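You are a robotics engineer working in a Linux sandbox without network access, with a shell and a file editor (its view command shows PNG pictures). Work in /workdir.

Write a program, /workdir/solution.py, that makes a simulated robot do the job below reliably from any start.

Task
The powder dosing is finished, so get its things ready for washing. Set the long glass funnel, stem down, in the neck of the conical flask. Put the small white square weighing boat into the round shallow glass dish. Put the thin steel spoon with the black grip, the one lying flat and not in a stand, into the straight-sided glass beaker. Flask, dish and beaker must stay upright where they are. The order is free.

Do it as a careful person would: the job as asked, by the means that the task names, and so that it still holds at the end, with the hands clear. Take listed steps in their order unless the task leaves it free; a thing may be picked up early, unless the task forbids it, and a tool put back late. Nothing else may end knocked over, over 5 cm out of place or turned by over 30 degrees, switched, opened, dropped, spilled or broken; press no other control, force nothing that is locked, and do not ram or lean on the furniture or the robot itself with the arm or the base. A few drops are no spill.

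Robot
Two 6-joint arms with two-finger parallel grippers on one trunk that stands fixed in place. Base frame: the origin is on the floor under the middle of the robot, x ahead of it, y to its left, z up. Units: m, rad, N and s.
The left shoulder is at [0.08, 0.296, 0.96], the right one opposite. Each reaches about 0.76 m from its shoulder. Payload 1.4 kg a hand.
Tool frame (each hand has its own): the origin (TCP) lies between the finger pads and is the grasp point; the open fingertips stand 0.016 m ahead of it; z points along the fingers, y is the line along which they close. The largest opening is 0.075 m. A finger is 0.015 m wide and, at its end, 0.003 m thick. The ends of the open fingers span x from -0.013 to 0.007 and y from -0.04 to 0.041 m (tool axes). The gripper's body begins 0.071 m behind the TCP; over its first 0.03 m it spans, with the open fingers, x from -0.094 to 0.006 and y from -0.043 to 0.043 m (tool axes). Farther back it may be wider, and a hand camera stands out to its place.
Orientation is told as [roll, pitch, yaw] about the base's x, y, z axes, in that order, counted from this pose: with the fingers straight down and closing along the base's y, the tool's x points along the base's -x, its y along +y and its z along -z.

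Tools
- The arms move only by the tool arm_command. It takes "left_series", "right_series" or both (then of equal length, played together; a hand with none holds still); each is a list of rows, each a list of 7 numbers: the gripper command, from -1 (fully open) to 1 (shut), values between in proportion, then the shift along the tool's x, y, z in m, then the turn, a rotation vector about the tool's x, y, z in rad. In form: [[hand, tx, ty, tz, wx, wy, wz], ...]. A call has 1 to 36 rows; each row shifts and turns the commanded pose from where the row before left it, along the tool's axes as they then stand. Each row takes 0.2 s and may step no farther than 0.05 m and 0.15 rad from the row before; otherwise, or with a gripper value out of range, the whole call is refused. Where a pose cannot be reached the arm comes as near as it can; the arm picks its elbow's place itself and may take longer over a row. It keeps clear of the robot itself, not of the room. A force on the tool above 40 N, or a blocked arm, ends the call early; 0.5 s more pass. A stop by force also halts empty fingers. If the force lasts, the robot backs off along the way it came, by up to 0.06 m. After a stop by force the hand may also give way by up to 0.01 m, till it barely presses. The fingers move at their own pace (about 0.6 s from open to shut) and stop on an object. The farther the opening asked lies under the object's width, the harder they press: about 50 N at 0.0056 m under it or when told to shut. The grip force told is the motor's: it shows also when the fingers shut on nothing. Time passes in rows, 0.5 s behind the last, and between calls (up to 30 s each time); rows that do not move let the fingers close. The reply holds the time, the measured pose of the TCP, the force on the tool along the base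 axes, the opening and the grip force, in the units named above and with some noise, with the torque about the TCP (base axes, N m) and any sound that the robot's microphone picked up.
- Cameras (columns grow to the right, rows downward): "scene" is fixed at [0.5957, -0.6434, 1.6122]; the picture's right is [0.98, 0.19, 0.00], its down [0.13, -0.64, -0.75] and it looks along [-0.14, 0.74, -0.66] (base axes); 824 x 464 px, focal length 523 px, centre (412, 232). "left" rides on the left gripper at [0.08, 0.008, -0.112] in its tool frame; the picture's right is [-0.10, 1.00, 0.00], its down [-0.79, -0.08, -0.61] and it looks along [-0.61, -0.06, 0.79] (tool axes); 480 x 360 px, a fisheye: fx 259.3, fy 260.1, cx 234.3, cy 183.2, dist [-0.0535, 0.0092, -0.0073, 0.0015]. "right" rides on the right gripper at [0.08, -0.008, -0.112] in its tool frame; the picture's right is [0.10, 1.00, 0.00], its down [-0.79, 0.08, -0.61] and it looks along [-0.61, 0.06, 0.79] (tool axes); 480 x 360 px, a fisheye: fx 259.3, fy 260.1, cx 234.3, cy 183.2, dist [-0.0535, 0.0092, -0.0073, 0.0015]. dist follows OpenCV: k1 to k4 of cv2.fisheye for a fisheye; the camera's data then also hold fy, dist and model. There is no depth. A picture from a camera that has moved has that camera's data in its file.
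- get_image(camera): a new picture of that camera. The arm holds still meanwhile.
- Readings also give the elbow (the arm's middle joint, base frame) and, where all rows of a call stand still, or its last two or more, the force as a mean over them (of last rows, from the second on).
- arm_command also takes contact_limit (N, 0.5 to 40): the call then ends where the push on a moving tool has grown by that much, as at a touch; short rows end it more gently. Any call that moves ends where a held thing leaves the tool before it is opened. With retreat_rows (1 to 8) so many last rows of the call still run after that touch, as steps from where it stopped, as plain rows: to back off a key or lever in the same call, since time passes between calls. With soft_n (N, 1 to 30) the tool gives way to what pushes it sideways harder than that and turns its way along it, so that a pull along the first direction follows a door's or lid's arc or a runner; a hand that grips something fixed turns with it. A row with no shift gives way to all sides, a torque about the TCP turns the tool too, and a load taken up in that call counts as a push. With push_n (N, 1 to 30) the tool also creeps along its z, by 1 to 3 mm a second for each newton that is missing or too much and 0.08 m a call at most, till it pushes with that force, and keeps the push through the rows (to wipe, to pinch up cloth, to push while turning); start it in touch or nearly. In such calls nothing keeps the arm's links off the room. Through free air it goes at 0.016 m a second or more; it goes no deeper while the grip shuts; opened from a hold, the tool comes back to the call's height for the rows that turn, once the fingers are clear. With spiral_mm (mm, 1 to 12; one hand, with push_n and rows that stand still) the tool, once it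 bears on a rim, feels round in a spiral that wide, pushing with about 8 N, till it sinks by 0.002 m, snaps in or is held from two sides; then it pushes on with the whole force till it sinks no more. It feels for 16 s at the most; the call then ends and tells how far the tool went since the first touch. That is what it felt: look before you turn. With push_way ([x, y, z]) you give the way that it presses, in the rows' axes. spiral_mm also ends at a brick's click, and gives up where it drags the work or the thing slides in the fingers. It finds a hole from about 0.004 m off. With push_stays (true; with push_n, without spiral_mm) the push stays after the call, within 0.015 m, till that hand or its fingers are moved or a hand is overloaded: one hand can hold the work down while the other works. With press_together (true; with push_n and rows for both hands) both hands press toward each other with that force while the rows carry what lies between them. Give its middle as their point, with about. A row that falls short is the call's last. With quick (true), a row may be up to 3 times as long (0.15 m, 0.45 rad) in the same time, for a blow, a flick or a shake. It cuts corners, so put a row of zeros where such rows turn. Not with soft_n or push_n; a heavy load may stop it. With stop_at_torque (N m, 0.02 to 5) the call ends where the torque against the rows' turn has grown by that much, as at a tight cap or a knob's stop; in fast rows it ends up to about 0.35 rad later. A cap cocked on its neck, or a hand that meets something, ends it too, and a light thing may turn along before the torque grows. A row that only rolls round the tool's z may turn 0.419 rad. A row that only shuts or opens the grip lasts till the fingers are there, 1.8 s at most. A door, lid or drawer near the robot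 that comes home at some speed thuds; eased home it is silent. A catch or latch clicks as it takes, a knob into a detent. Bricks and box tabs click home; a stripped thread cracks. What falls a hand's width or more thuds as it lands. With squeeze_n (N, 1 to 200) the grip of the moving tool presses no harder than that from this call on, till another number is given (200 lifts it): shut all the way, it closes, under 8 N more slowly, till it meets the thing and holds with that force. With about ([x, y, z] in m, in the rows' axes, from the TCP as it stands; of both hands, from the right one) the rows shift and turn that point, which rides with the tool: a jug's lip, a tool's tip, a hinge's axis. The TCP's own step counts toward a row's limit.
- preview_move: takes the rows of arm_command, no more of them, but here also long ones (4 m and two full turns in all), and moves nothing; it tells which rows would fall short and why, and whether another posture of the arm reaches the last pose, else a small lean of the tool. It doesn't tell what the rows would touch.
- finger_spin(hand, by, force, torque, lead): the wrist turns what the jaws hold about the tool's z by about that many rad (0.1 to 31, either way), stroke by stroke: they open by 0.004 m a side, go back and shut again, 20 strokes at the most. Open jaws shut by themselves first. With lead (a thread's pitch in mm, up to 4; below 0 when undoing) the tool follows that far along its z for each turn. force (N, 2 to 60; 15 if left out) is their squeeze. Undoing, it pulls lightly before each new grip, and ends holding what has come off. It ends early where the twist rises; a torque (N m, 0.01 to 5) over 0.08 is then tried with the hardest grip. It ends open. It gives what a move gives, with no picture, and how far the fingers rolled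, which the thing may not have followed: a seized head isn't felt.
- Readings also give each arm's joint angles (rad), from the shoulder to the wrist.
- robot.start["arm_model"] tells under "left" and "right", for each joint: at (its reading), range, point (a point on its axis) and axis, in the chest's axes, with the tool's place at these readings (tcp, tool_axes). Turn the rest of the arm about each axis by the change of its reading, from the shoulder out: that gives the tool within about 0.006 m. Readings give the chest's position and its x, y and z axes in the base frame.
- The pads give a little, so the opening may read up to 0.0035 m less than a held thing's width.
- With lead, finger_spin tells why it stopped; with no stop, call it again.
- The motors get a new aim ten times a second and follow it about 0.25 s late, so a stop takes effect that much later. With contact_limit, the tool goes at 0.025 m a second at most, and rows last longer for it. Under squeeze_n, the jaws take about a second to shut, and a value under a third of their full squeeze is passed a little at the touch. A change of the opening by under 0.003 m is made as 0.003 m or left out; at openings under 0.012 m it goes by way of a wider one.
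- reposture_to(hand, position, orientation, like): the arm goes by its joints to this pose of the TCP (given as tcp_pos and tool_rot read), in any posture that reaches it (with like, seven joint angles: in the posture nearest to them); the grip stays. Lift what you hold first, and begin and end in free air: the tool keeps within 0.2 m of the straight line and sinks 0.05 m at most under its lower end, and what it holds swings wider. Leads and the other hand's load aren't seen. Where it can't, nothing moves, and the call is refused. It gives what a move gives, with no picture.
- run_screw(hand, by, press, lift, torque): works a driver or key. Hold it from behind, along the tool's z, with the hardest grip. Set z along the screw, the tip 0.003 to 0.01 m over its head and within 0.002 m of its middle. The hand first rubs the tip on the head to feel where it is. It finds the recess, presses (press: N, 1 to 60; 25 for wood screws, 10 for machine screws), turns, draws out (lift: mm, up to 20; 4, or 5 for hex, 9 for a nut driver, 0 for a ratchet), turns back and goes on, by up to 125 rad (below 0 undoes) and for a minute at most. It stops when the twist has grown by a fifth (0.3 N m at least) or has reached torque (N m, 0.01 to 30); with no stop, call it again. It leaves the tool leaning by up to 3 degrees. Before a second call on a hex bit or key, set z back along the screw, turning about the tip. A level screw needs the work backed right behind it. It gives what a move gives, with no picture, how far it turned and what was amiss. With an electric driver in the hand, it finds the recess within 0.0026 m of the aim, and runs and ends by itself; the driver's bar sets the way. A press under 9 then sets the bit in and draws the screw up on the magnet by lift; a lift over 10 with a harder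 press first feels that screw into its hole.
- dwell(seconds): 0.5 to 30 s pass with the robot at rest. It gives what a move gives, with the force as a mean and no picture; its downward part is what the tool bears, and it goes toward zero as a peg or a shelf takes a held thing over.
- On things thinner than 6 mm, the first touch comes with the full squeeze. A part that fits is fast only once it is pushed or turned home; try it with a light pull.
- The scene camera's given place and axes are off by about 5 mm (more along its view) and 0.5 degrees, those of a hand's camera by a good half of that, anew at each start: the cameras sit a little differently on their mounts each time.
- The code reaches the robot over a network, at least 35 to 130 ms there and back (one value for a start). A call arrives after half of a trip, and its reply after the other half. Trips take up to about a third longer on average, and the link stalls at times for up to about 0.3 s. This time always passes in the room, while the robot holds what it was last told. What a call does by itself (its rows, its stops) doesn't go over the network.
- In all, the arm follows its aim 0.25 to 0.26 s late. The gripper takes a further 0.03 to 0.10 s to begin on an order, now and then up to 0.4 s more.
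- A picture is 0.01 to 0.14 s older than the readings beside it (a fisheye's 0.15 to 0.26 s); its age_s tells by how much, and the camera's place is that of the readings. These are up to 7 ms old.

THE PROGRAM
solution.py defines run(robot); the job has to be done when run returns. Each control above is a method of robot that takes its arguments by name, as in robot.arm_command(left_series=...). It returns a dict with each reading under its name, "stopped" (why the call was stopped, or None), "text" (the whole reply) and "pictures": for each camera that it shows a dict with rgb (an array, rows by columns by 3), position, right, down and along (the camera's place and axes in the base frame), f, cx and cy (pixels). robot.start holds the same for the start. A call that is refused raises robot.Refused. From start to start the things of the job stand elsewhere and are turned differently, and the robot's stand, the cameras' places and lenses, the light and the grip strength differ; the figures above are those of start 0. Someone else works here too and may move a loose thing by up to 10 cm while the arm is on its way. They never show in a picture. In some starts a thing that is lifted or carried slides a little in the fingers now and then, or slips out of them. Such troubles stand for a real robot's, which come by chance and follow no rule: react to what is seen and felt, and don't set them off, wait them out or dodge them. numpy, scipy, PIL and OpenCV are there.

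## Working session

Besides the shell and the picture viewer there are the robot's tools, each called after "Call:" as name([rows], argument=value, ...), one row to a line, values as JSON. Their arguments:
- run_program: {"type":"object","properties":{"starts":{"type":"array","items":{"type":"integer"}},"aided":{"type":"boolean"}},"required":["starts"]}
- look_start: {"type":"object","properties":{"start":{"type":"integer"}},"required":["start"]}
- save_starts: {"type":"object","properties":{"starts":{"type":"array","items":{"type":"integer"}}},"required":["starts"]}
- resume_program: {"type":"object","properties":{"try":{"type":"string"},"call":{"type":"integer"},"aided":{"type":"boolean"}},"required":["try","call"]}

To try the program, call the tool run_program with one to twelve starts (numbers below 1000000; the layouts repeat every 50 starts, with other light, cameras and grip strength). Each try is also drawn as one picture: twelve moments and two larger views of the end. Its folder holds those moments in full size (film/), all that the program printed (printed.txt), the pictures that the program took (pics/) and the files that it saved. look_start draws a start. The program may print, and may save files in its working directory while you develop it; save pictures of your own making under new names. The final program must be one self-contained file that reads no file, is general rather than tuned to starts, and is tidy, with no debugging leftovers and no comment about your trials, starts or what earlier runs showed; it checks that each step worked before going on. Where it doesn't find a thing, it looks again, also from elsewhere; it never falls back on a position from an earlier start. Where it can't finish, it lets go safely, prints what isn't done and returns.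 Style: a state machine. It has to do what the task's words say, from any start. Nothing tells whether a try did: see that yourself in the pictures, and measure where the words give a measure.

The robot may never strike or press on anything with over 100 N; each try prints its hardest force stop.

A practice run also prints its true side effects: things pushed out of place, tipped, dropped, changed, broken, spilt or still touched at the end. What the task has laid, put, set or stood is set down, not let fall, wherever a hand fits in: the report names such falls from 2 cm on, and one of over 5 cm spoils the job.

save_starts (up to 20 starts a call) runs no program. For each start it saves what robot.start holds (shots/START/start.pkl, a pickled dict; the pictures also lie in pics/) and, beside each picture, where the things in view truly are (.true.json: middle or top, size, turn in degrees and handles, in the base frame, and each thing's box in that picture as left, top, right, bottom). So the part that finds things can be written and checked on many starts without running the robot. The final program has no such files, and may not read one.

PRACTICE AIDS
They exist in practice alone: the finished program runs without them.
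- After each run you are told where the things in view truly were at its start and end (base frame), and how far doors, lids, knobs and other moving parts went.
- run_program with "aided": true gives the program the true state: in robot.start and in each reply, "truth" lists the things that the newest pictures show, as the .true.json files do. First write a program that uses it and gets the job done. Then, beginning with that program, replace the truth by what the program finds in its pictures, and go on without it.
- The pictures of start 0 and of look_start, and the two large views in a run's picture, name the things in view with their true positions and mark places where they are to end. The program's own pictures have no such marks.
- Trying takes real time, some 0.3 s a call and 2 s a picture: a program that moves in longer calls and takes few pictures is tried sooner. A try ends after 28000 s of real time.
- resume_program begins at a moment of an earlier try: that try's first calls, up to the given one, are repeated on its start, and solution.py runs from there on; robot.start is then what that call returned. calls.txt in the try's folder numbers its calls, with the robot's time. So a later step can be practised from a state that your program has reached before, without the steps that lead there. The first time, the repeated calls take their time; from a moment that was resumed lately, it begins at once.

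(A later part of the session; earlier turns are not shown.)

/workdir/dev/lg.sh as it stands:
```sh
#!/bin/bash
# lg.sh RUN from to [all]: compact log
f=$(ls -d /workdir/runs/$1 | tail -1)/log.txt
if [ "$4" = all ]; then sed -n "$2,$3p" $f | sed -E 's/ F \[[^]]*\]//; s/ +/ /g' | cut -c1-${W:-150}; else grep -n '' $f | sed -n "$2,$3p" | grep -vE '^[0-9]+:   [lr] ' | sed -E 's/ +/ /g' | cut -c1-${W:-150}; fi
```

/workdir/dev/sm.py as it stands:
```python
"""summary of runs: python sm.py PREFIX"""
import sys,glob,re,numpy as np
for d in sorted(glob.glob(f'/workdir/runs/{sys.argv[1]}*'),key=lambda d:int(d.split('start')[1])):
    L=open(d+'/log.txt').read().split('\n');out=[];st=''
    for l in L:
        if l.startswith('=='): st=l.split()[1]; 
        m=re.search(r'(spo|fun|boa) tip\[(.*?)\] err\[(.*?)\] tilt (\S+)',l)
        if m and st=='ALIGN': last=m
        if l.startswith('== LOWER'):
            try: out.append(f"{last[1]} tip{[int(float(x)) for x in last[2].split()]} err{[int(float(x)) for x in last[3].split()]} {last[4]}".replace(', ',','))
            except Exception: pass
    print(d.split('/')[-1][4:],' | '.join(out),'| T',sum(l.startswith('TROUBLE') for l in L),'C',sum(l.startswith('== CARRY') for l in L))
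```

Call:
run_program(starts=[62,63,64,65,66,67,68,69,70,71,72,73], aided=true)

```text
start 62: the program ran to its end; ended at 249 s after 146 calls; force stops 0; side effects: none; picture: runs/026_start62/film.png
truly, at the start (base frame, m): glass funnel middle [0.495, 0.0, 0.934], turned 180.0 degrees; conical flask middle [0.701, 0.006, 0.982], turned 127.0 degrees; white weighing boat middle [0.578, 0.221, 0.915], turned -170.0 degrees; petri dish middle [0.479, 0.219, 0.917], turned 13.0 degrees; powder spoon middle [0.46, -0.2, 0.924], turned -179.0 degrees; lab beaker middle [0.577, -0.306, 0.957], turned -98.0 degrees; balance front door middle [0.642, 0.42, 1.099], slid to 0.0 (shut 0.0, open 0.16); balance power key middle [0.677, 0.245, 0.959], slid to -0.0 (shut 0.0, open 0.002); balance tare key middle [0.717, 0.245, 0.959], slid to -0.0 (shut 0.0, open 0.002); analytical balance middle [0.737, 0.392, 1.072], turned -90.0 degrees
truly, at the end (base frame, m): glass funnel middle [0.694, 0.01, 1.032], turned 154.0 degrees; conical flask middle [0.702, 0.007, 0.982], turned 127.0 degrees; white weighing boat middle [0.479, 0.219, 0.919], turned 169.0 degrees; petri dish middle [0.479, 0.219, 0.917], turned 13.0 degrees; powder spoon middle [0.574, -0.308, 0.972], turned -148.0 degrees; lab beaker middle [0.577, -0.306, 0.957], turned -98.0 degrees; balance front door middle [0.642, 0.423, 1.099], slid to 0.0029 (shut 0.0, open 0.16); balance power key middle [0.677, 0.245, 0.959], slid to -0.0 (shut 0.0, open 0.002); acrylic cabinet door middle [0.708, -0.382, 1.163], turned to 0.0 degrees (shut 0.0, open 100.0)
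truly, parts that move: balance front door slides from 0 (shut) to 160 (open) mm: 0 at the start, 0 to 2.9 on the way, 2.9 at the end; balance power key slides from 0 (shut) to 2 (open) mm: -0 at the start, -0 to -0 on the way, -0 at the end; balance tare key slides from 0 (shut) to 2 (open) mm: -0 at the start, -0 to -0 on the way, -0 at the end; acrylic cabinet door turns from 0 (shut) to 100 (open) degrees: 0 at the start, 0 to 0 on the way, 0 at the end; weighing pan slides from 0 (shut) to 3 (open) mm: 0 at the start, 0 to 0 on the way, 0 at the end; balance far door slides from 0 (shut) to 160 (open) mm: 0 at the start, 0 to 0 on the way, 0 at the end; balance calibrate key slides from 0 (shut) to 2 (open) mm: -0 at the start, -0 to -0 on the way, -0 at the end; lower acrylic tray slides from 0 (shut) to 170 (open) mm: 0 at the start, 0 to 0 on the way, 0 at the end
Could not take hold of the thing: the boat is not between the fingers
The boat is in the dish.
The spoon is in the beaker.
The funnel is in the flask.

start 63: the program ran to its end; ended at 224 s after 127 calls; force stops 0; side effects: none; picture: runs/026_start63/film.png
truly, at the start (base frame, m): glass funnel middle [0.545, 0.0, 0.934], turned 180.0 degrees; conical flask middle [0.682, -0.214, 0.982], turned -166.0 degrees; white weighing boat middle [0.437, 0.317, 0.915], turned -138.0 degrees; petri dish middle [0.699, 0.136, 0.917], turned -88.0 degrees; powder spoon middle [0.51, -0.2, 0.924], turned -179.0 degrees; lab beaker middle [0.591, -0.336, 0.957], turned 161.0 degrees; balance power key middle [0.727, 0.245, 0.959], slid to -0.0 (shut 0.0, open 0.002)
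truly, at the end (base frame, m): glass funnel middle [0.688, -0.219, 1.032], turned 123.0 degrees; conical flask middle [0.682, -0.214, 0.982], turned -166.0 degrees; white weighing boat middle [0.697, 0.136, 0.919], turned 165.0 degrees; petri dish middle [0.699, 0.136, 0.917], turned -88.0 degrees; powder spoon middle [0.587, -0.334, 0.972], turned -176.0 degrees; lab beaker middle [0.591, -0.336, 0.957], turned 161.0 degrees; balance front door middle [0.692, 0.42, 1.099], slid to 0.0 (shut 0.0, open 0.16)
truly, parts that move: balance power key slides from 0 (shut) to 2 (open) mm: -0 at the start, -0 to -0 on the way, -0 at the end; balance front door slides from 0 (shut) to 160 (open) mm: 0 at the start, 0 to 0 on the way, 0 at the end; weighing pan slides from 0 (shut) to 3 (open) mm: 0 at the start, 0 to 0 on the way, 0 at the end; balance calibrate key slides from 0 (shut) to 2 (open) mm: -0 at the start, -0 to -0 on the way, -0 at the end; balance print key slides from 0 (shut) to 2 (open) mm: -0 at the start, -0 to -0 on the way, -0 at the end; balance tare key slides from 0 (shut) to 2 (open) mm: -0 at the start, -0 to -0 on the way, -0 at the end; balance far door slides from 0 (shut) to 160 (open) mm: 0 at the start, 0 to 0 on the way, 0 at the end; acrylic cabinet door turns from 0 (shut) to 100 (open) degrees: 0 at the start, 0 to 0 on the way, 0 at the end
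The boat is in the dish.
The spoon is in the beaker.
The funnel is in the flask.

start 64: the program ran to its end; ended at 204 s after 114 calls; force stops 0; side effects: none; picture: runs/026_start64/film.png
truly, at the start (base frame, m): glass funnel middle [0.495, 0.1, 0.934], turned 180.0 degrees; conical flask middle [0.711, -0.023, 0.982], turned -151.0 degrees; white weighing boat middle [0.399, 0.257, 0.915], turned 3.0 degrees; petri dish middle [0.549, 0.299, 0.917], turned -13.0 degrees; powder spoon middle [0.46, -0.1, 0.924], turned -179.0 degrees; lab beaker middle [0.589, -0.252, 0.957], turned 156.0 degrees; balance power key middle [0.677, 0.345, 0.959], slid to -0.0 (shut 0.0, open 0.002); balance front door middle [0.642, 0.52, 1.099], slid to 0.0 (shut 0.0, open 0.16); balance tare key middle [0.717, 0.345, 0.959], slid to -0.0 (shut 0.0, open 0.002)
truly, at the end (base frame, m): glass funnel middle [0.711, -0.021, 1.029], turned 135.0 degrees; conical flask middle [0.711, -0.022, 0.982], turned -151.0 degrees; white weighing boat middle [0.55, 0.299, 0.919], turned -1.0 degrees; petri dish middle [0.549, 0.299, 0.917], turned -13.0 degrees; powder spoon middle [0.583, -0.247, 0.972], turned -141.0 degrees; lab beaker middle [0.589, -0.252, 0.957], turned 156.0 degrees; balance front door middle [0.642, 0.52, 1.099], slid to 0.0 (shut 0.0, open 0.16); acrylic cabinet door middle [0.708, -0.282, 1.163], turned to 0.0 degrees (shut 0.0, open 100.0); balance power key middle [0.677, 0.345, 0.959], slid to -0.0 (shut 0.0, open 0.002); balance tare key middle [0.717, 0.345, 0.959], slid to -0.0 (shut 0.0, open 0.002)
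truly, parts that move: balance power key slides from 0 (shut) to 2 (open) mm: -0 at the start, -0 to -0 on the way, -0 at the end; balance front door slides from 0 (shut) to 160 (open) mm: 0 at the start, 0 to 0 on the way, 0 at the end; balance tare key slides from 0 (shut) to 2 (open) mm: -0 at the start, -0 to -0 on the way, -0 at the end; acrylic cabinet door turns from 0 (shut) to 100 (open) degrees: 0 at the start, 0 to 0 on the way, 0 at the end; balance print key slides from 0 (shut) to 2 (open) mm: -0 at the start, -0 to -0 on the way, -0 at the end; weighing pan slides from 0 (shut) to 3 (open) mm: 0 at the start, 0 to 0 on the way, 0 at the end; balance far door slides from 0 (shut) to 160 (open) mm: 0 at the start, 0 to 0 on the way, 0 at the end; lower acrylic tray slides from 0 (shut) to 170 (open) mm: 0 at the start, 0 to 0 on the way, 0 at the end
The boat is in the dish.
The spoon is in the beaker.
The funnel is in the flask.

start 65: the program ran to its end; ended at 225 s after 136 calls; force stops 0; side effects: none; picture: runs/026_start65/film.png
truly, at the start (base frame, m): glass funnel middle [0.545, -0.1, 0.934], turned 180.0 degrees; conical flask middle [0.753, -0.189, 0.982], turned 97.0 degrees; white weighing boat middle [0.434, 0.203, 0.915], turned -95.0 degrees; petri dish middle [0.481, 0.021, 0.917], turned -21.0 degrees; powder spoon middle [0.51, -0.3, 0.924], turned -179.0 degrees; lab beaker middle [0.612, -0.374, 0.957], turned -75.0 degrees; balance power key middle [0.727, 0.145, 0.959], slid to -0.0 (shut 0.0, open 0.002)
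truly, at the end (base frame, m): glass funnel middle [0.75, -0.187, 1.029], turned 146.0 degrees; conical flask middle [0.751, -0.188, 0.982], turned 96.0 degrees; white weighing boat middle [0.482, 0.02, 0.919], turned -122.0 degrees; petri dish middle [0.481, 0.021, 0.917], turned -21.0 degrees; powder spoon middle [0.61, -0.381, 0.972], turned 165.0 degrees; lab beaker middle [0.612, -0.374, 0.957], turned -75.0 degrees; balance front door middle [0.692, 0.32, 1.099], slid to 0.0 (shut 0.0, open 0.16)
truly, parts that move: balance power key slides from 0 (shut) to 2 (open) mm: -0 at the start, -0 to -0 on the way, -0 at the end; balance front door slides from 0 (shut) to 160 (open) mm: 0 at the start, 0 to 0 on the way, 0 at the end; balance tare key slides from 0 (shut) to 2 (open) mm: -0 at the start, -0 to -0 on the way, -0 at the end; weighing pan slides from 0 (shut) to 3 (open) mm: 0 at the start, 0 to 0 on the way, 0 at the end; balance calibrate key slides from 0 (shut) to 2 (open) mm: -0 at the start, -0 to -0 on the way, -0 at the end; balance print key slides from 0 (shut) to 2 (open) mm: -0 at the start, -0 to -0 on the way, -0 at the end; acrylic cabinet door turns from 0 (shut) to 100 (open) degrees: 0 at the start, 0 to 0 on the way, 0 at the end; lower acrylic tray slides from 0 (shut) to 170 (open) mm: 0 at the start, 0 to 0 on the way, 0 at the end
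The boat is in the dish.
The spoon is in the beaker.
The funnel is in the flask.

start 66: the program ran to its end; ended at 254 s after 147 calls; force stops 0; side effects: none; picture: runs/026_start66/film.png
truly, at the start (base frame, m): glass funnel middle [0.495, 0.05, 0.934], turned 180.0 degrees; conical flask middle [0.641, -0.074, 0.982], turned -59.0 degrees; white weighing boat middle [0.551, 0.346, 0.915], turned 109.0 degrees; petri dish middle [0.459, 0.174, 0.917], turned -55.0 degrees; powder spoon middle [0.46, -0.15, 0.924], turned -179.0 degrees; lab beaker middle [0.556, -0.236, 0.957], turned -109.0 degrees; balance power key middle [0.677, 0.295, 0.959], slid to -0.0 (shut 0.0, open 0.002); balance front door middle [0.642, 0.47, 1.099], slid to 0.0 (shut 0.0, open 0.16); balance tare key middle [0.717, 0.295, 0.959], slid to -0.0 (shut 0.0, open 0.002)
truly, at the end (base frame, m): glass funnel middle [0.635, -0.074, 1.031], turned 140.0 degrees; conical flask middle [0.64, -0.075, 0.982], turned -58.0 degrees; white weighing boat middle [0.459, 0.174, 0.919], turned 73.0 degrees; petri dish middle [0.459, 0.174, 0.917], turned -55.0 degrees; powder spoon middle [0.553, -0.238, 0.971], turned -143.0 degrees; lab beaker middle [0.556, -0.236, 0.957], turned -109.0 degrees; balance front door middle [0.642, 0.47, 1.099], slid to 0.0 (shut 0.0, open 0.16); acrylic cabinet door middle [0.708, -0.332, 1.163], turned to 0.0 degrees (shut 0.0, open 100.0)
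truly, parts that move: balance power key slides from 0 (shut) to 2 (open) mm: -0 at the start, -0 to -0 on the way, -0 at the end; balance front door slides from 0 (shut) to 160 (open) mm: 0 at the start, 0 to 0 on the way, 0 at the end; balance tare key slides from 0 (shut) to 2 (open) mm: -0 at the start, -0 to -0 on the way, -0 at the end; acrylic cabinet door turns from 0 (shut) to 100 (open) degrees: 0 at the start, 0 to 0 on the way, 0 at the end; weighing pan slides from 0 (shut) to 3 (open) mm: 0 at the start, 0 to 0 on the way, 0 at the end; balance far door slides from 0 (shut) to 160 (open) mm: 0 at the start, 0 to 0 on the way, 0 at the end; lower acrylic tray slides from 0 (shut) to 170 (open) mm: 0 at the start, 0 to 0 on the way, 0 at the end; middle acrylic tray slides from 0 (shut) to 170 (open) mm: 0 at the start, 0 to 0 on the way, 0 at the end
Could not bring the thing over its vessel: the left arm stopped: stopped in row 6 (left hand): the held thing left the tool; the commanded pose is now the measured one
The boat is in the dish.
The spoon is in the beaker.
The funnel is in the flask.

start 67: the program ran to its end; ended at 219 s after 127 calls; force stops 0; side effects: none; picture: runs/026_start67/film.png
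truly, at the start (base frame, m): glass funnel middle [0.545, 0.0, 0.934], turned 180.0 degrees; conical flask middle [0.605, -0.117, 0.982], turned 107.0 degrees; white weighing boat middle [0.603, 0.264, 0.915], turned 63.0 degrees; petri dish middle [0.469, 0.116, 0.917], turned -176.0 degrees; powder spoon middle [0.51, -0.2, 0.924], turned -179.0 degrees; lab beaker middle [0.549, -0.329, 0.957], turned 34.0 degrees; balance power key middle [0.727, 0.245, 0.959], slid to -0.0 (shut 0.0, open 0.002)
truly, at the end (base frame, m): glass funnel middle [0.605, -0.125, 1.032], turned 171.0 degrees; conical flask middle [0.605, -0.117, 0.982], turned 107.0 degrees; white weighing boat middle [0.47, 0.115, 0.919], turned 66.0 degrees; petri dish middle [0.469, 0.116, 0.917], turned -176.0 degrees; powder spoon middle [0.549, -0.325, 0.972], turned -176.0 degrees; lab beaker middle [0.549, -0.329, 0.957], turned 34.0 degrees; balance front door middle [0.692, 0.42, 1.099], slid to 0.0 (shut 0.0, open 0.16)
truly, parts that move: balance power key slides from 0 (shut) to 2 (open) mm: -0 at the start, -0 to -0 on the way, -0 at the end; balance front door slides from 0 (shut) to 160 (open) mm: 0 at the start, 0 to 0 on the way, 0 at the end; balance tare key slides from 0 (shut) to 2 (open) mm: -0 at the start, -0 to -0 on the way, -0 at the end; balance calibrate key slides from 0 (shut) to 2 (open) mm: -0 at the start, -0 to -0 on the way, -0 at the end; weighing pan slides from 0 (shut) to 3 (open) mm: 0 at the start, 0 to 0 on the way, 0 at the end; balance print key slides from 0 (shut) to 2 (open) mm: -0 at the start, -0 to -0 on the way, -0 at the end; balance far door slides from 0 (shut) to 160 (open) mm: 0 at the start, 0 to 0 on the way, 0 at the end; acrylic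 cabinet door turns from 0 (shut) to 100 (open) degrees: 0 at the start, 0 to 0 on the way, 0 at the end
The boat is in the dish.
The spoon is in the beaker.
The funnel is in the flask.

start 68: the program ran to its end; ended at 240 s after 141 calls; force stops 0; side effects: none; picture: runs/026_start68/film.png
truly, at the start (base frame, m): glass funnel middle [0.495, 0.1, 0.934], turned 180.0 degrees; conical flask middle [0.669, -0.007, 0.982], turned 96.0 degrees; white weighing boat middle [0.393, 0.255, 0.915], turned -12.0 degrees; petri dish middle [0.529, 0.351, 0.917], turned 100.0 degrees; powder spoon middle [0.46, -0.1, 0.924], turned -179.0 degrees; lab beaker middle [0.639, -0.213, 0.957], turned 163.0 degrees; balance front door middle [0.642, 0.52, 1.099], slid to 0.0 (shut 0.0, open 0.16); balance power key middle [0.677, 0.345, 0.959], slid to -0.0 (shut 0.0, open 0.002); balance tare key middle [0.717, 0.345, 0.959], slid to -0.0 (shut 0.0, open 0.002)
truly, at the end (base frame, m): glass funnel middle [0.676, -0.01, 1.032], turned 152.0 degrees; conical flask middle [0.669, -0.007, 0.982], turned 96.0 degrees; white weighing boat middle [0.53, 0.352, 0.919], turned 6.0 degrees; petri dish middle [0.529, 0.351, 0.917], turned 100.0 degrees; powder spoon middle [0.636, -0.214, 0.972], turned -138.0 degrees; lab beaker middle [0.639, -0.213, 0.957], turned 163.0 degrees; balance front door middle [0.642, 0.52, 1.099], slid to 0.0 (shut 0.0, open 0.16); acrylic cabinet door middle [0.708, -0.282, 1.163], turned to 0.0 degrees (shut 0.0, open 100.0); balance power key middle [0.677, 0.345, 0.959], slid to -0.0 (shut 0.0, open 0.002)
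truly, parts that move: balance front door slides from 0 (shut) to 160 (open) mm: 0 at the start, 0 to 0 on the way, 0 at the end; balance power key slides from 0 (shut) to 2 (open) mm: -0 at the start, -0 to -0 on the way, -0 at the end; balance tare key slides from 0 (shut) to 2 (open) mm: -0 at the start, -0 to -0 on the way, -0 at the end; acrylic cabinet door turns from 0 (shut) to 100 (open) degrees: 0 at the start, 0 to 0 on the way, 0 at the end; balance calibrate key slides from 0 (shut) to 2 (open) mm: -0 at the start, -0 to -0 on the way, -0 at the end; balance print key slides from 0 (shut) to 2 (open) mm: -0 at the start, -0 to -0 on the way, -0 at the end; weighing pan slides from 0 (shut) to 3 (open) mm: 0 at the start, 0 to 0 on the way, 0 at the end; balance far door slides from 0 (shut) to 160 (open) mm: 0 at the start, 0 to 0 on the way, 0 at the end
Could not take hold of the thing: the boat is not between the fingers
The boat is in the dish.
The spoon is in the beaker.
The funnel is in the flask.

start 69: the program ran to its end; ended at 255 s after 153 calls; force stops 0; side effects: none; picture: runs/026_start69/film.png
truly, at the start (base frame, m): glass funnel middle [0.495, -0.05, 0.934], turned 180.0 degrees; conical flask middle [0.685, -0.089, 0.982], turned 178.0 degrees; white weighing boat middle [0.583, 0.292, 0.915], turned -168.0 degrees; petri dish middle [0.445, 0.137, 0.917], turned 102.0 degrees; powder spoon middle [0.46, -0.25, 0.924], turned -179.0 degrees; lab beaker middle [0.61, -0.398, 0.957], turned -161.0 degrees; balance front door middle [0.642, 0.37, 1.099], slid to 0.0 (shut 0.0, open 0.16); balance power key middle [0.677, 0.195, 0.959], slid to -0.0 (shut 0.0, open 0.002); analytical balance cord middle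 [0.578, 0.602, 0.919]; balance tare key middle [0.717, 0.195, 0.959], slid to -0.0 (shut 0.0, open 0.002); analytical balance middle [0.737, 0.342, 1.072], turned -90.0 degrees; glass vial middle [0.737, 0.378, 1.034], turned -90.0 degrees; weighing pan middle [0.737, 0.379, 0.998], slid to 0.0 (shut 0.0, open 0.003)
truly, at the end (base frame, m): glass funnel middle [0.685, -0.09, 1.029], turned 151.0 degrees; conical flask middle [0.685, -0.088, 0.982], turned 178.0 degrees; white weighing boat middle [0.444, 0.136, 0.919], turned 157.0 degrees; petri dish middle [0.445, 0.137, 0.917], turned 102.0 degrees; powder spoon middle [0.608, -0.396, 0.972], turned 165.0 degrees; lab beaker middle [0.61, -0.398, 0.957], turned -161.0 degrees; balance front door middle [0.642, 0.37, 1.099], slid to 0.0 (shut 0.0, open 0.16); balance power key middle [0.677, 0.195, 0.959], slid to -0.0 (shut 0.0, open 0.002); acrylic cabinet door middle [0.708, -0.432, 1.163], turned to 0.0 degrees (shut 0.0, open 100.0)
truly, parts that move: balance front door slides from 0 (shut) to 160 (open) mm: 0 at the start, 0 to 0 on the way, 0 at the end; balance power key slides from 0 (shut) to 2 (open) mm: -0 at the start, -0 to -0 on the way, -0 at the end; balance tare key slides from 0 (shut) to 2 (open) mm: -0 at the start, -0 to -0 on the way, -0 at the end; weighing pan slides from 0 (shut) to 3 (open) mm: 0 at the start, 0 to 0 on the way, 0 at the end; acrylic cabinet door turns from 0 (shut) to 100 (open) degrees: 0 at the start, 0 to 0 on the way, 0 at the end; balance calibrate key slides from 0 (shut) to 2 (open) mm: -0 at the start, -0 to -0 on the way, -0 at the end; balance print key slides from 0 (shut) to 2 (open) mm: -0 at the start, -0 to -0 on the way, -0 at the end; balance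 far door slides from 0 (shut) to 160 (open) mm: 0 at the start, 0 to 0 on the way, 0 at the end
Could not bring the hand over the thing: the boat is not there
The boat is in the dish.
The spoon is in the beaker.
The funnel is in the flask.

start 70: the program ran to its end; ended at 214 s after 124 calls; force stops 0; side effects: none; picture: runs/026_start70/film.png
truly, at the start (base frame, m): glass funnel middle [0.545, 0.1, 0.934], turned 180.0 degrees; conical flask middle [0.735, 0.089, 0.982], turned 108.0 degrees; white weighing boat middle [0.407, 0.334, 0.915], turned -16.0 degrees; petri dish middle [0.609, 0.299, 0.917], turned 158.0 degrees; powder spoon middle [0.51, -0.1, 0.924], turned -179.0 degrees; lab beaker middle [0.658, -0.174, 0.957], turned -123.0 degrees; balance power key middle [0.727, 0.345, 0.959], slid to -0.0 (shut 0.0, open 0.002)
truly, at the end (base frame, m): glass funnel middle [0.736, 0.088, 1.029], turned 176.0 degrees; conical flask middle [0.737, 0.089, 0.982], turned 108.0 degrees; white weighing boat middle [0.612, 0.299, 0.919], turned 0.0 degrees; petri dish middle [0.609, 0.299, 0.917], turned 158.0 degrees; powder spoon middle [0.655, -0.173, 0.972], turned -158.0 degrees; lab beaker middle [0.658, -0.173, 0.957], turned -123.0 degrees
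truly, parts that move: balance power key slides from 0 (shut) to 2 (open) mm: -0 at the start, -0 to -0 on the way, -0 at the end; balance front door slides from 0 (shut) to 160 (open) mm: 0 at the start, 0 to 0 on the way, 0 at the end; balance tare key slides from 0 (shut) to 2 (open) mm: -0 at the start, -0 to -0 on the way, -0 at the end; balance calibrate key slides from 0 (shut) to 2 (open) mm: -0 at the start, -0 to -0 on the way, -0 at the end; weighing pan slides from 0 (shut) to 3 (open) mm: 0 at the start, 0 to 0 on the way, 0 at the end; balance print key slides from 0 (shut) to 2 (open) mm: -0 at the start, -0 to -0 on the way, -0 at the end; balance far door slides from 0 (shut) to 160 (open) mm: 0 at the start, 0 to 0 on the way, 0 at the end; acrylic cabinet door turns from 0 (shut) to 100 (open) degrees: 0 at the start, 0 to 0 on the way, 0 at the end
The boat is in the dish.
The spoon is in the beaker.
The funnel is in the flask.

start 71: the program ran to its end; ended at 290 s after 159 calls; force stops 0; side effects: none; picture: runs/026_start71/film.png
truly, at the start (base frame, m): glass funnel middle [0.545, 0.0, 0.934], turned 180.0 degrees; conical flask middle [0.646, -0.113, 0.982], turned -15.0 degrees; white weighing boat middle [0.498, 0.102, 0.915], turned -134.0 degrees; petri dish middle [0.552, 0.262, 0.917], turned 115.0 degrees; powder spoon middle [0.51, -0.2, 0.924], turned -179.0 degrees; lab beaker middle [0.678, -0.284, 0.957], turned -155.0 degrees; balance power key middle [0.727, 0.245, 0.959], slid to -0.0 (shut 0.0, open 0.002)
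truly, at the end (base frame, m): glass funnel middle [0.645, -0.114, 1.029], turned 162.0 degrees; conical flask middle [0.646, -0.113, 0.982], turned -15.0 degrees; white weighing boat middle [0.547, 0.262, 0.919], turned -94.0 degrees; petri dish middle [0.552, 0.262, 0.917], turned 115.0 degrees; powder spoon middle [0.672, -0.282, 0.972], turned -126.0 degrees; lab beaker middle [0.678, -0.284, 0.957], turned -155.0 degrees; balance front door middle [0.692, 0.42, 1.099], slid to 0.0 (shut 0.0, open 0.16)
truly, parts that move: balance power key slides from 0 (shut) to 2 (open) mm: -0 at the start, -0 to -0 on the way, -0 at the end; balance front door slides from 0 (shut) to 160 (open) mm: 0 at the start, 0 to 0 on the way, 0 at the end; balance tare key slides from 0 (shut) to 2 (open) mm: -0 at the start, -0 to -0 on the way, -0 at the end; balance calibrate key slides from 0 (shut) to 2 (open) mm: -0 at the start, -0 to -0 on the way, -0 at the end; balance print key slides from 0 (shut) to 2 (open) mm: -0 at the start, -0 to -0 on the way, -0 at the end; weighing pan slides from 0 (shut) to 3 (open) mm: 0 at the start, 0 to 0 on the way, 0 at the end; acrylic cabinet door turns from 0 (shut) to 100 (open) degrees: 0 at the start, 0 to 0 on the way, 0 at the end; lower acrylic tray slides from 0 (shut) to 170 (open) mm: 0 at the start, 0 to 0 on the way, 0 at the end
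Could not take hold of the thing: the boat is not between the fingers
The boat is in the dish.
The spoon is in the beaker.
The funnel is in the flask.

start 72: the program ran to its end; ended at 226 s after 136 calls; force stops 0; side effects: none; picture: runs/026_start72/film.png
truly, at the start (base frame, m): glass funnel middle [0.495, 0.0, 0.934], turned 180.0 degrees; conical flask middle [0.691, -0.086, 0.982], turned -25.0 degrees; white weighing boat middle [0.569, 0.313, 0.915], turned 166.0 degrees; petri dish middle [0.409, 0.106, 0.917], turned 96.0 degrees; powder spoon middle [0.46, -0.2, 0.924], turned -179.0 degrees; lab beaker middle [0.552, -0.288, 0.957], turned -112.0 degrees; balance front door middle [0.642, 0.42, 1.099], slid to 0.0 (shut 0.0, open 0.16); balance power key middle [0.677, 0.245, 0.959], slid to -0.0 (shut 0.0, open 0.002); balance tare key middle [0.717, 0.245, 0.959], slid to -0.0 (shut 0.0, open 0.002); analytical balance middle [0.737, 0.392, 1.072], turned -90.0 degrees
truly, at the end (base frame, m): glass funnel middle [0.69, -0.085, 1.029], turned 154.0 degrees; conical flask middle [0.691, -0.087, 0.982], turned -25.0 degrees; white weighing boat middle [0.406, 0.108, 0.919], turned 152.0 degrees; petri dish middle [0.409, 0.106, 0.917], turned 96.0 degrees; powder spoon middle [0.549, -0.287, 0.972], turned 142.0 degrees; lab beaker middle [0.551, -0.288, 0.957], turned -111.0 degrees; balance front door middle [0.642, 0.42, 1.099], slid to 0.0 (shut 0.0, open 0.16); balance power key middle [0.677, 0.245, 0.959], slid to -0.0 (shut 0.0, open 0.002); acrylic cabinet door middle [0.708, -0.382, 1.163], turned to 0.0 degrees (shut 0.0, open 100.0)
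truly, parts that move: balance front door slides from 0 (shut) to 160 (open) mm: 0 at the start, 0 to 0 on the way, 0 at the end; balance power key slides from 0 (shut) to 2 (open) mm: -0 at the start, -0 to -0 on the way, -0 at the end; balance tare key slides from 0 (shut) to 2 (open) mm: -0 at the start, -0 to -0 on the way, -0 at the end; acrylic cabinet door turns from 0 (shut) to 100 (open) degrees: 0 at the start, 0 to 0 on the way, 0 at the end; weighing pan slides from 0 (shut) to 3 (open) mm: 0 at the start, 0 to 0 on the way, 0 at the end; balance calibrate key slides from 0 (shut) to 2 (open) mm: -0 at the start, -0 to -0 on the way, -0 at the end; balance print key slides from 0 (shut) to 2 (open) mm: -0 at the start, -0 to -0 on the way, -0 at the end; balance far door slides from 0 (shut) to 160 (open) mm: 0 at the start, 0 to 0 on the way, 0 at the end
Could not take hold of the thing: the boat is not between the fingers
The boat is in the dish.
The spoon is in the beaker.
The funnel is in the flask.

start 73: the program ran to its end; ended at 227 s after 132 calls; force stops 0; side effects: none; picture: runs/026_start73/film.png
truly, at the start (base frame, m): glass funnel middle [0.495, 0.05, 0.934], turned 180.0 degrees; conical flask middle [0.618, -0.128, 0.982], turned -81.0 degrees; white weighing boat middle [0.519, 0.332, 0.915], turned -67.0 degrees; petri dish middle [0.497, 0.183, 0.917], turned -111.0 degrees; powder spoon middle [0.46, -0.15, 0.924], turned -179.0 degrees; lab beaker middle [0.625, -0.264, 0.957], turned 174.0 degrees; balance power key middle [0.677, 0.295, 0.959], slid to -0.0 (shut 0.0, open 0.002); balance front door middle [0.642, 0.47, 1.099], slid to 0.0 (shut 0.0, open 0.16); balance tare key middle [0.717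, 0.295, 0.959], slid to -0.0 (shut 0.0, open 0.002)
truly, at the end (base frame, m): glass funnel middle [0.616, -0.131, 1.032], turned 143.0 degrees; conical flask middle [0.619, -0.127, 0.982], turned -81.0 degrees; white weighing boat middle [0.497, 0.181, 0.919], turned -105.0 degrees; petri dish middle [0.497, 0.183, 0.917], turned -111.0 degrees; powder spoon middle [0.62, -0.268, 0.971], turned 139.0 degrees; lab beaker middle [0.625, -0.264, 0.957], turned 174.0 degrees; balance front door middle [0.642, 0.47, 1.099], slid to 0.0 (shut 0.0, open 0.16); balance power key middle [0.677, 0.295, 0.959], slid to -0.0 (shut 0.0, open 0.002); acrylic cabinet door middle [0.708, -0.332, 1.163], turned to 0.0 degrees (shut 0.0, open 100.0)
truly, parts that move: balance power key slides from 0 (shut) to 2 (open) mm: -0 at the start, -0 to -0 on the way, -0 at the end; balance front door slides from 0 (shut) to 160 (open) mm: 0 at the start, 0 to 0 on the way, 0 at the end; balance tare key slides from 0 (shut) to 2 (open) mm: -0 at the start, -0 to -0 on the way, -0 at the end; acrylic cabinet door turns from 0 (shut) to 100 (open) degrees: 0 at the start, 0 to 0 on the way, 0 at the end; weighing pan slides from 0 (shut) to 3 (open) mm: 0 at the start, 0 to 0 on the way, 0 at the end; balance far door slides from 0 (shut) to 160 (open) mm: 0 at the start, 0 to 0 on the way, 0 at the end; balance calibrate key slides from 0 (shut) to 2 (open) mm: -0 at the start, -0 to -0 on the way, -0 at the end; lower acrylic tray slides from 0 (shut) to 170 (open) mm: 0 at the start, 0 to 0 on the way, 0 at the end
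The boat is in the dish.
The spoon is in the beaker.
The funnel is in the flask.
```

```bash
cd /workdir/dev; python sm.py 026; grep -c RECAL ../runs/026*/log.txt; grep -c HELD ../runs/026*/log.txt; W=170 ./lg.sh 026_start62 1 120 all
```

```text
start62 boa tip[3,1,48] err[0,0,-1] 0/0 | spo tip[-3,-2,112] err[2,3,0] 21/22 | fun tip[0,0,149] err[0,0,1] 1/2 | T 1 C 4
start63 boa tip[-2,0,32] err[2,-1,-1] 4/4 | spo tip[-1,4,112] err[4,-3,-3] 21/21 | fun tip[1,-1,162] err[0,0,-2] 0/0 | T 0 C 3
start64 boa tip[3,-3,49] err[-2,1,1] 1/0 | spo tip[-2,4,117] err[2,-4,-3] 22/22 | fun tip[-4,-2,158] err[1,2,-4] 4/4 | T 0 C 3
start65 boa tip[3,-1,50] err[-1,0,-1] 1/1 | spo tip[4,-1,118] err[-2,1,-1] 21/22 | fun tip[1,4,149] err[-3,-4,6] 1/2 | T 0 C 3
start66 boa tip[4,0,47] err[-1,0,-1] 1/7 | spo tip[8,9,106] err[-8,-6,10] 22/14 | fun tip[-1,-4,158] err[4,5,-3] 1/1 | T 1 C 4
start67 boa tip[2,-2,42] err[-2,1,-2] 0/1 | spo tip[-5,9,119] err[5,-8,-5] 23/25 | fun tip[1,-2,155] err[-2,6,-2] 0/0 | T 0 C 3
start68 boa tip[1,-1,34] err[-1,1,0] 1/1 | spo tip[-2,2,116] err[1,-3,-1] 23/21 | fun tip[0,-5,158] err[0,3,-2] 1/1 | T 1 C 3
start69 boa tip[1,-2,49] err[-1,0,-1] 0/1 | spo tip[-7,0,113] err[7,0,5] 19/20 | fun tip[4,0,166] err[-4,3,-8] 1/2 | T 1 C 3
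start70 boa tip[2,-2,37] err[-3,0,2] 0/3 | spo tip[-5,0,115] err[3,-1,-2] 23/23 | fun tip[-3,3,150] err[3,-2,4] 1/4 | T 0 C 3
start71 boa tip[-3,1,38] err[4,0,-1] 0/1 | spo tip[2,2,112] err[-3,1,2] 22/22 | fun tip[0,-2,153] err[-1,4,4] 0/1 | T 1 C 3
start72 boa tip[1,0,49] err[2,-1,-3] 1/0 | spo tip[-7,4,120] err[6,-4,-5] 23/25 | fun tip[0,2,158] err[1,-2,-1] 0/0 | T 1 C 3
start73 boa tip[-1,0,41] err[1,0,-1] 1/1 | spo tip[2,-5,113] err[-1,5,6] 21/20 | fun tip[-1,-4,153] err[0,5,3] 0/1 | T 0 C 3
../runs/026_start62/log.txt:0
../runs/026_start63/log.txt:0
../runs/026_start64/log.txt:0
../runs/026_start65/log.txt:0
../runs/026_start66/log.txt:0
../runs/026_start67/log.txt:0
../runs/026_start68/log.txt:0
../runs/026_start69/log.txt:0
../runs/026_start70/log.txt:0
../runs/026_start71/log.txt:0
../runs/026_start72/log.txt:0
../runs/026_start73/log.txt:0
../runs/026_start62/log.txt:0
../runs/026_start63/log.txt:0
../runs/026_start64/log.txt:0
../runs/026_start65/log.txt:0
../runs/026_start66/log.txt:0
../runs/026_start67/log.txt:0
../runs/026_start68/log.txt:0
../runs/026_start69/log.txt:0
../runs/026_start70/log.txt:1
../runs/026_start71/log.txt:0
../runs/026_start72/log.txt:0
../runs/026_start73/log.txt:0
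== RAISE call 0
v0 scene bea .51F,.30TAKEN,.52 fun .52F,.30TAKEN,.52 fla .55F,.34TAKEN,.56 dis .66F,.39TAKEN,.66 spo .53F,.15TAKEN,.53 boa .56F,.37TAKEN,.59 |
 l 12 d94.8 t 5.5 o 0.0749 0.3 z 1.125 short 2 93 
 r 16 d207.3 t 9.5 o 0.0749 0.0 z 1.1253 short 2 196 
== SURVEY call 2
v1 scene bea .51 fun .52 fla .55 dis .63 spo .52 boa .59 |
v2 left bea .28(.7),.26(.7) fun .42 fla .41 dis .52 spo .52(.8) boa .47 |
v3 right bea .44 fun .49 fla .33(.9) dis .50(.7) spo .51 boa .39 |
== CHOOSE call 5
boat 0.02 left
== PREPARE call 5
v4 scene bea .51 fun .51 fla .55 dis .64 spo .52 boa .59 |
== APPROACH call 6
 l 16 d292.9 t 15.9 o 0.0749 0.0 z 1.0304 short 2 289 
v5 scene bea .52 fla .57 dis .62(.7) spo .54 boa .55(.5) |
v6 left fun .44(.4) fla .42 boa .64 |
 l 2 d0.0 t 18.2 o 0.07 0.1 z 1.0303
 l 15 d46.3 t 21.9 o 0.07 0.0 z 0.9765 short 3 53 
v7 scene bea .52 fun .52(.6) fla .56 dis .61(.6) spo .54 |
v8 left fun .40(.3) fla .37 dis .52(.4) boa .63 |
== GRASP call 13
 l 6 d34.0 t 24.7 o 0.07 0.0 z 0.9567 short 3 23 miss [-0.1 1.1 2.7 0.1 -0.5 0. ]
v9 left fla .36 dis .56(.5) boa .13,.13? |
v10 left fla .33,.09gain,.33? dis .50(.5) boa .16,.19,.09? |
v11 scene bea .53 fun .53 fla .56 dis .56(.6) spo .54 |
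v12 left fla .34,.10gain dis .50(.5) boa .20,.06? |
TROUBLE the boat is not between the fingers
== RECOVER call 18
 l 2 d0.0 t 28.5 o 0.07 0.1 z 0.9563
 l 10 d69.7 t 31.1 o 0.07 0.1 z 1.0065 short 5 53 miss [-1. 0.1 -4.4 0. 0.7 0.3]
 l 16 d286.1 t 34.9 o 0.07 0.0 z 1.1154 short 3 292 
 l 2 d0.0 t 36.1 o 0.0749 0.0 z 1.1152
== SURVEY call 22
v13 scene bea .51 fun .51 fla .55 dis .64 spo .52 boa .02,.48F,.32?,.09?,.77TAKEN,.59 |
v14 left bea .25(.9),.26(.9) fun .38 fla .51(.6) dis .57 spo .53(.8) boa .04,.17?,.14?,.19?,.46 |
v15 right bea .44,.06gain fun .48 fla .31,.32 dis .42(.7) spo .50 boa -.02,-.04,.05?,.04?,.38 |
== CHOOSE call 25
boat 0.02 left
== PREPARE call 25
v16 scene bea .51 fun .51 fla .55 dis .64 spo .52 boa .59 |
== APPROACH call 26
 l 17 d301.0 t 44.0 o 0.0749 0.2 z 1.0353 short 3 297 
v17 scene bea .52 fun .53 fla .56 dis .61(.3) spo .53 boa .44(.3) |
v18 left fla .43 boa .65 |
 l 2 d0.0 t 46.3 o 0.07 0.1 z 1.0364
 l 5 d52.7 t 47.9 o 0.07 0.1 z 0.9763 short 3 60 
v19 scene bea .52 fun .52 fla .56 spo .53 |
v20 left fla .33,.34 dis .57(.4) boa .63 |
== GRASP call 33
 l 6 d34.3 t 50.8 o 0.07 0.0 z 0.9551 short 2 23 miss [-1.2 0.4 2.1 -0.1 -0.2 -0.1]
v21 left fla .33,.32? dis .55(.4) boa .61 |
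 l 6 d25.7 t 53.1 o 0.07 0.0 z 0.9307 short 1 25 miss [-0.5 0.1 0.5 0. 0.1 0.1]
v22 left fla .30,.30? dis .50(.3) boa .53 |
 l 4 d6.3 t 55.0 o 0.07 0.0 z 0.9241 short 2 7 miss [-0.9 -0.6 -1.4 -0. 0.4 0.1]
 l 4 d4.5 t 56.4 o 0.07 0.1 z 0.9241 short 2 1 miss [-0.2 -0.9 -1.3 -0.1 0.2 0. ]
 l 4 d4.5 t 57.8 o 0.07 0.1 z 0.9236 short 2 1 miss [ 0.3 -0.2 -2.1 0.2 0.1 -0.1]
 settled [ 0.3 -0.2 -2.1]
 l 8 d0.0 t 61.6 o 0.0452 6.7 z 0.9232
== LIFT call 41
 l 8 d49.7 t 63.8 o 0.0452 7.0 z 0.9619 short 1 42 miss [-0.6 -0.3 -0.5 -0. 0.2 -0.2]
== CARRY call 42
0.02 [-0.1875 0. 0. ]
 l 9 d113.7 t 66.2 o 0.0452 7.2 z 0.9705 short 2 112 
== ALIGN call 43
v23 scene bea .52 fun .52 fla .55 dis .56(.4) spo .53 | boa tip[ 3. 1. 48.] err[-0. -0. -1.] tilt 0/0
v24 left bea .28(.5),.27(.4) fun .35(.9) fla .44(.3) dis .51 | boa tip[ 3. 1. 48.] err[-0. -0. -1.] tilt 0/0
== LOWER call 45
 l 7 d39.7 t 69.9 o 0.0452 6.9 z 0.9398 short 1 31 miss [-0.5 -1.1 1.6 -0.1 0.1 -0.3]
v25 left bea .21(.5),.18(.5) fun .40(.7) dis .41(.9) | boa tip[ 0. -1. 17.] err[ 0. 1. -1.] tilt 0/1
 l 4 d8.7 t 71.7 o 0.0452 7.0 z 0.9309 short 1 9 miss [-0.5 0.4 0.3 0.1 0. -0.1]
 settled [-0.5 0.4 0.3]
== RELEASE call 48
 l 2 d0.0 t 72.9 o 0.0541 0.1 z 0.9299
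 l 11 d73.3 t 75.7 o 0.0541 0.0 z 0.9901 short 1 61 miss [-1. 0.2 -0.8 0.1 0.2 -0.2]
== CHECK call 50
v26 scene bea .52 fun .51 fla .55 dis .51(.5) spo .53 boa .54(.4) |
v27 left bea .23(.6),.24(.6) fun .39(.9) dis .52 spo .56(.3) boa .58 |
{'scene': np.float64(0.32461942257217846), 'left': np.float64(0.3595603674540683)} [-0.0011 0.0003 0.004 ]
== CHOOSE call 52
 l 13 d229.2 t 80.6 o 0.0541 0.0 z 1.1171 short 2 230 
 l 2 d0.0 t 81.8 o 0.0749 0.0 z 1.1178
spoon 0.017 right
== PREPARE call 54
v28 scene bea .51 fun .51 fla .55 dis .54 spo .52 boa .61 |
 l 25 d403.8 t 89.0 o 0.0749 0.1 z 1.0788 short 3 403 
v29 left bea .48 fla .47(.3) spo .62 |
== APPROACH call 57
 r 2 d0.0 t 90.7 o 0.0521 0.0 z 1.1284
 r 15 d269.5 t 94.3 o 0.0521 0.1 z 0.9997 short 8 262 
v30 scene bea .45(.3) fun .50(.8) fla .57 dis .59 boa .63 |
v31 right bea .37(.7) fun .43(.8) fla .35(.9) spo .55(.8) |
== GRASP call 61
 r 8 d33.2 t 98.1 o 0.0521 0.0 z 0.9616 short 3 41 miss [ 1.7 1.4 -2.8 0.4 0. -0. ]
v32 right bea .33(.7),.32? fun .44(.7) fla .39(.8) spo .54(.9) |
 r 6 d20.5 t 100.4 o 0.0521 0.0 z 0.9404 short 1 21 miss [ 0.2 0.6 -0.7 -0.1 0.3 0.1]
v33 right bea .35(.7) fun .39(.7) fla .44(.4) spo .54(.9) |
 r 4 d5.0 t 102.2 o 0.0521 0.0 z 0.9358 short 1 5 miss [-0.3 0.6 0.4 -0.2 -0.1 0.3]
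 settled [-0.2 0.6 0.4]
 r 8 d0.0 t 105.4 o 0.0317 22.4 z 0.9367
== LIFT call 67
 r 9 d47.4 t 107.8 o 0.0317 22.4 z 0.9776 short 1 43 miss [-0.4 0.5 -1.2 0.1 0.5 -0.1]
== CARRY call 68
0.0172 [0.4999 0.384 0. ]
 r 20 d150.5 t 112.6 o 0.0317 21.8 z 1.1173
 r 19 d134.5 t 117.0 o 0.0317 21.9 z 1.1617 short 3 233 
== ALIGN call 70
v34 left bea .46 fla .46(.3) spo .57(.8) | spo tip[ 5. -4. 137.] err[0. 3. 0.] tilt 20/19
v35 scene bea .52 fun .45(.9) fla .57 dis .59 spo .53(.6) boa .63 | spo tip[ 5. -4. 137.] err[0. 3. 0.] tilt 20/19
v36 right fla .30(.5),.32(.5) | spo tip[ 5. -4. 137.] err[0. 3. 0.] tilt 20/19
 r 6 d29.0 t 121.4 o 0.0317 22.2 z 1.1421 short 3 20 miss [ 0.5 1.4 3. -0.1 -0.7 0.3]
 r 4 d6.5 t 122.8 o 0.0317 21.9 z 1.1362 short 3 6 miss [-0.3 -0.1 -2.9 0.1 0.3 -0.1]
 settled [-1. 0.2 -2.8]
v37 left bea .46 fla .45(.3) spo .60(.7) | spo tip[ -3. -2. 112.] err[ 2. 3. -0.] tilt 21/22
v38 scene bea .52 fun .50(.9) fla .57 dis .59 spo .51(.6) boa .63 | spo tip[ -3. -2. 112.] err[ 2. 3. -0.] tilt 21/22
v39 right fla .37(.6) | spo tip[ -3. -2. 112.] err[ 2. 3. -0.] tilt 21/22
== LOWER call 78
 r 8 d35.6 t 127.2 o 0.0317 22.3 z 1.0954 short 2 41 miss [ 0.1 2. -0.4 0.3 0.5 0.1]
v40 left bea .46 fla .47(.3) spo .59(.7) | spo tip[-11. -4. 71.] err[ 0. 1. -0.] tilt 24/23
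 r 9 d50.7 t 130.1 o 0.0317 22.0 z 1.052 short 4 45 miss [-0.1 -1.6 4.1 -0.1 -0.4 -0.2]
v41 left bea .47 fla .48(.3) spo .58(.7) | spo tip[-18. -11. 29.] err[ 0. -1. -1.] tilt 22/21
```

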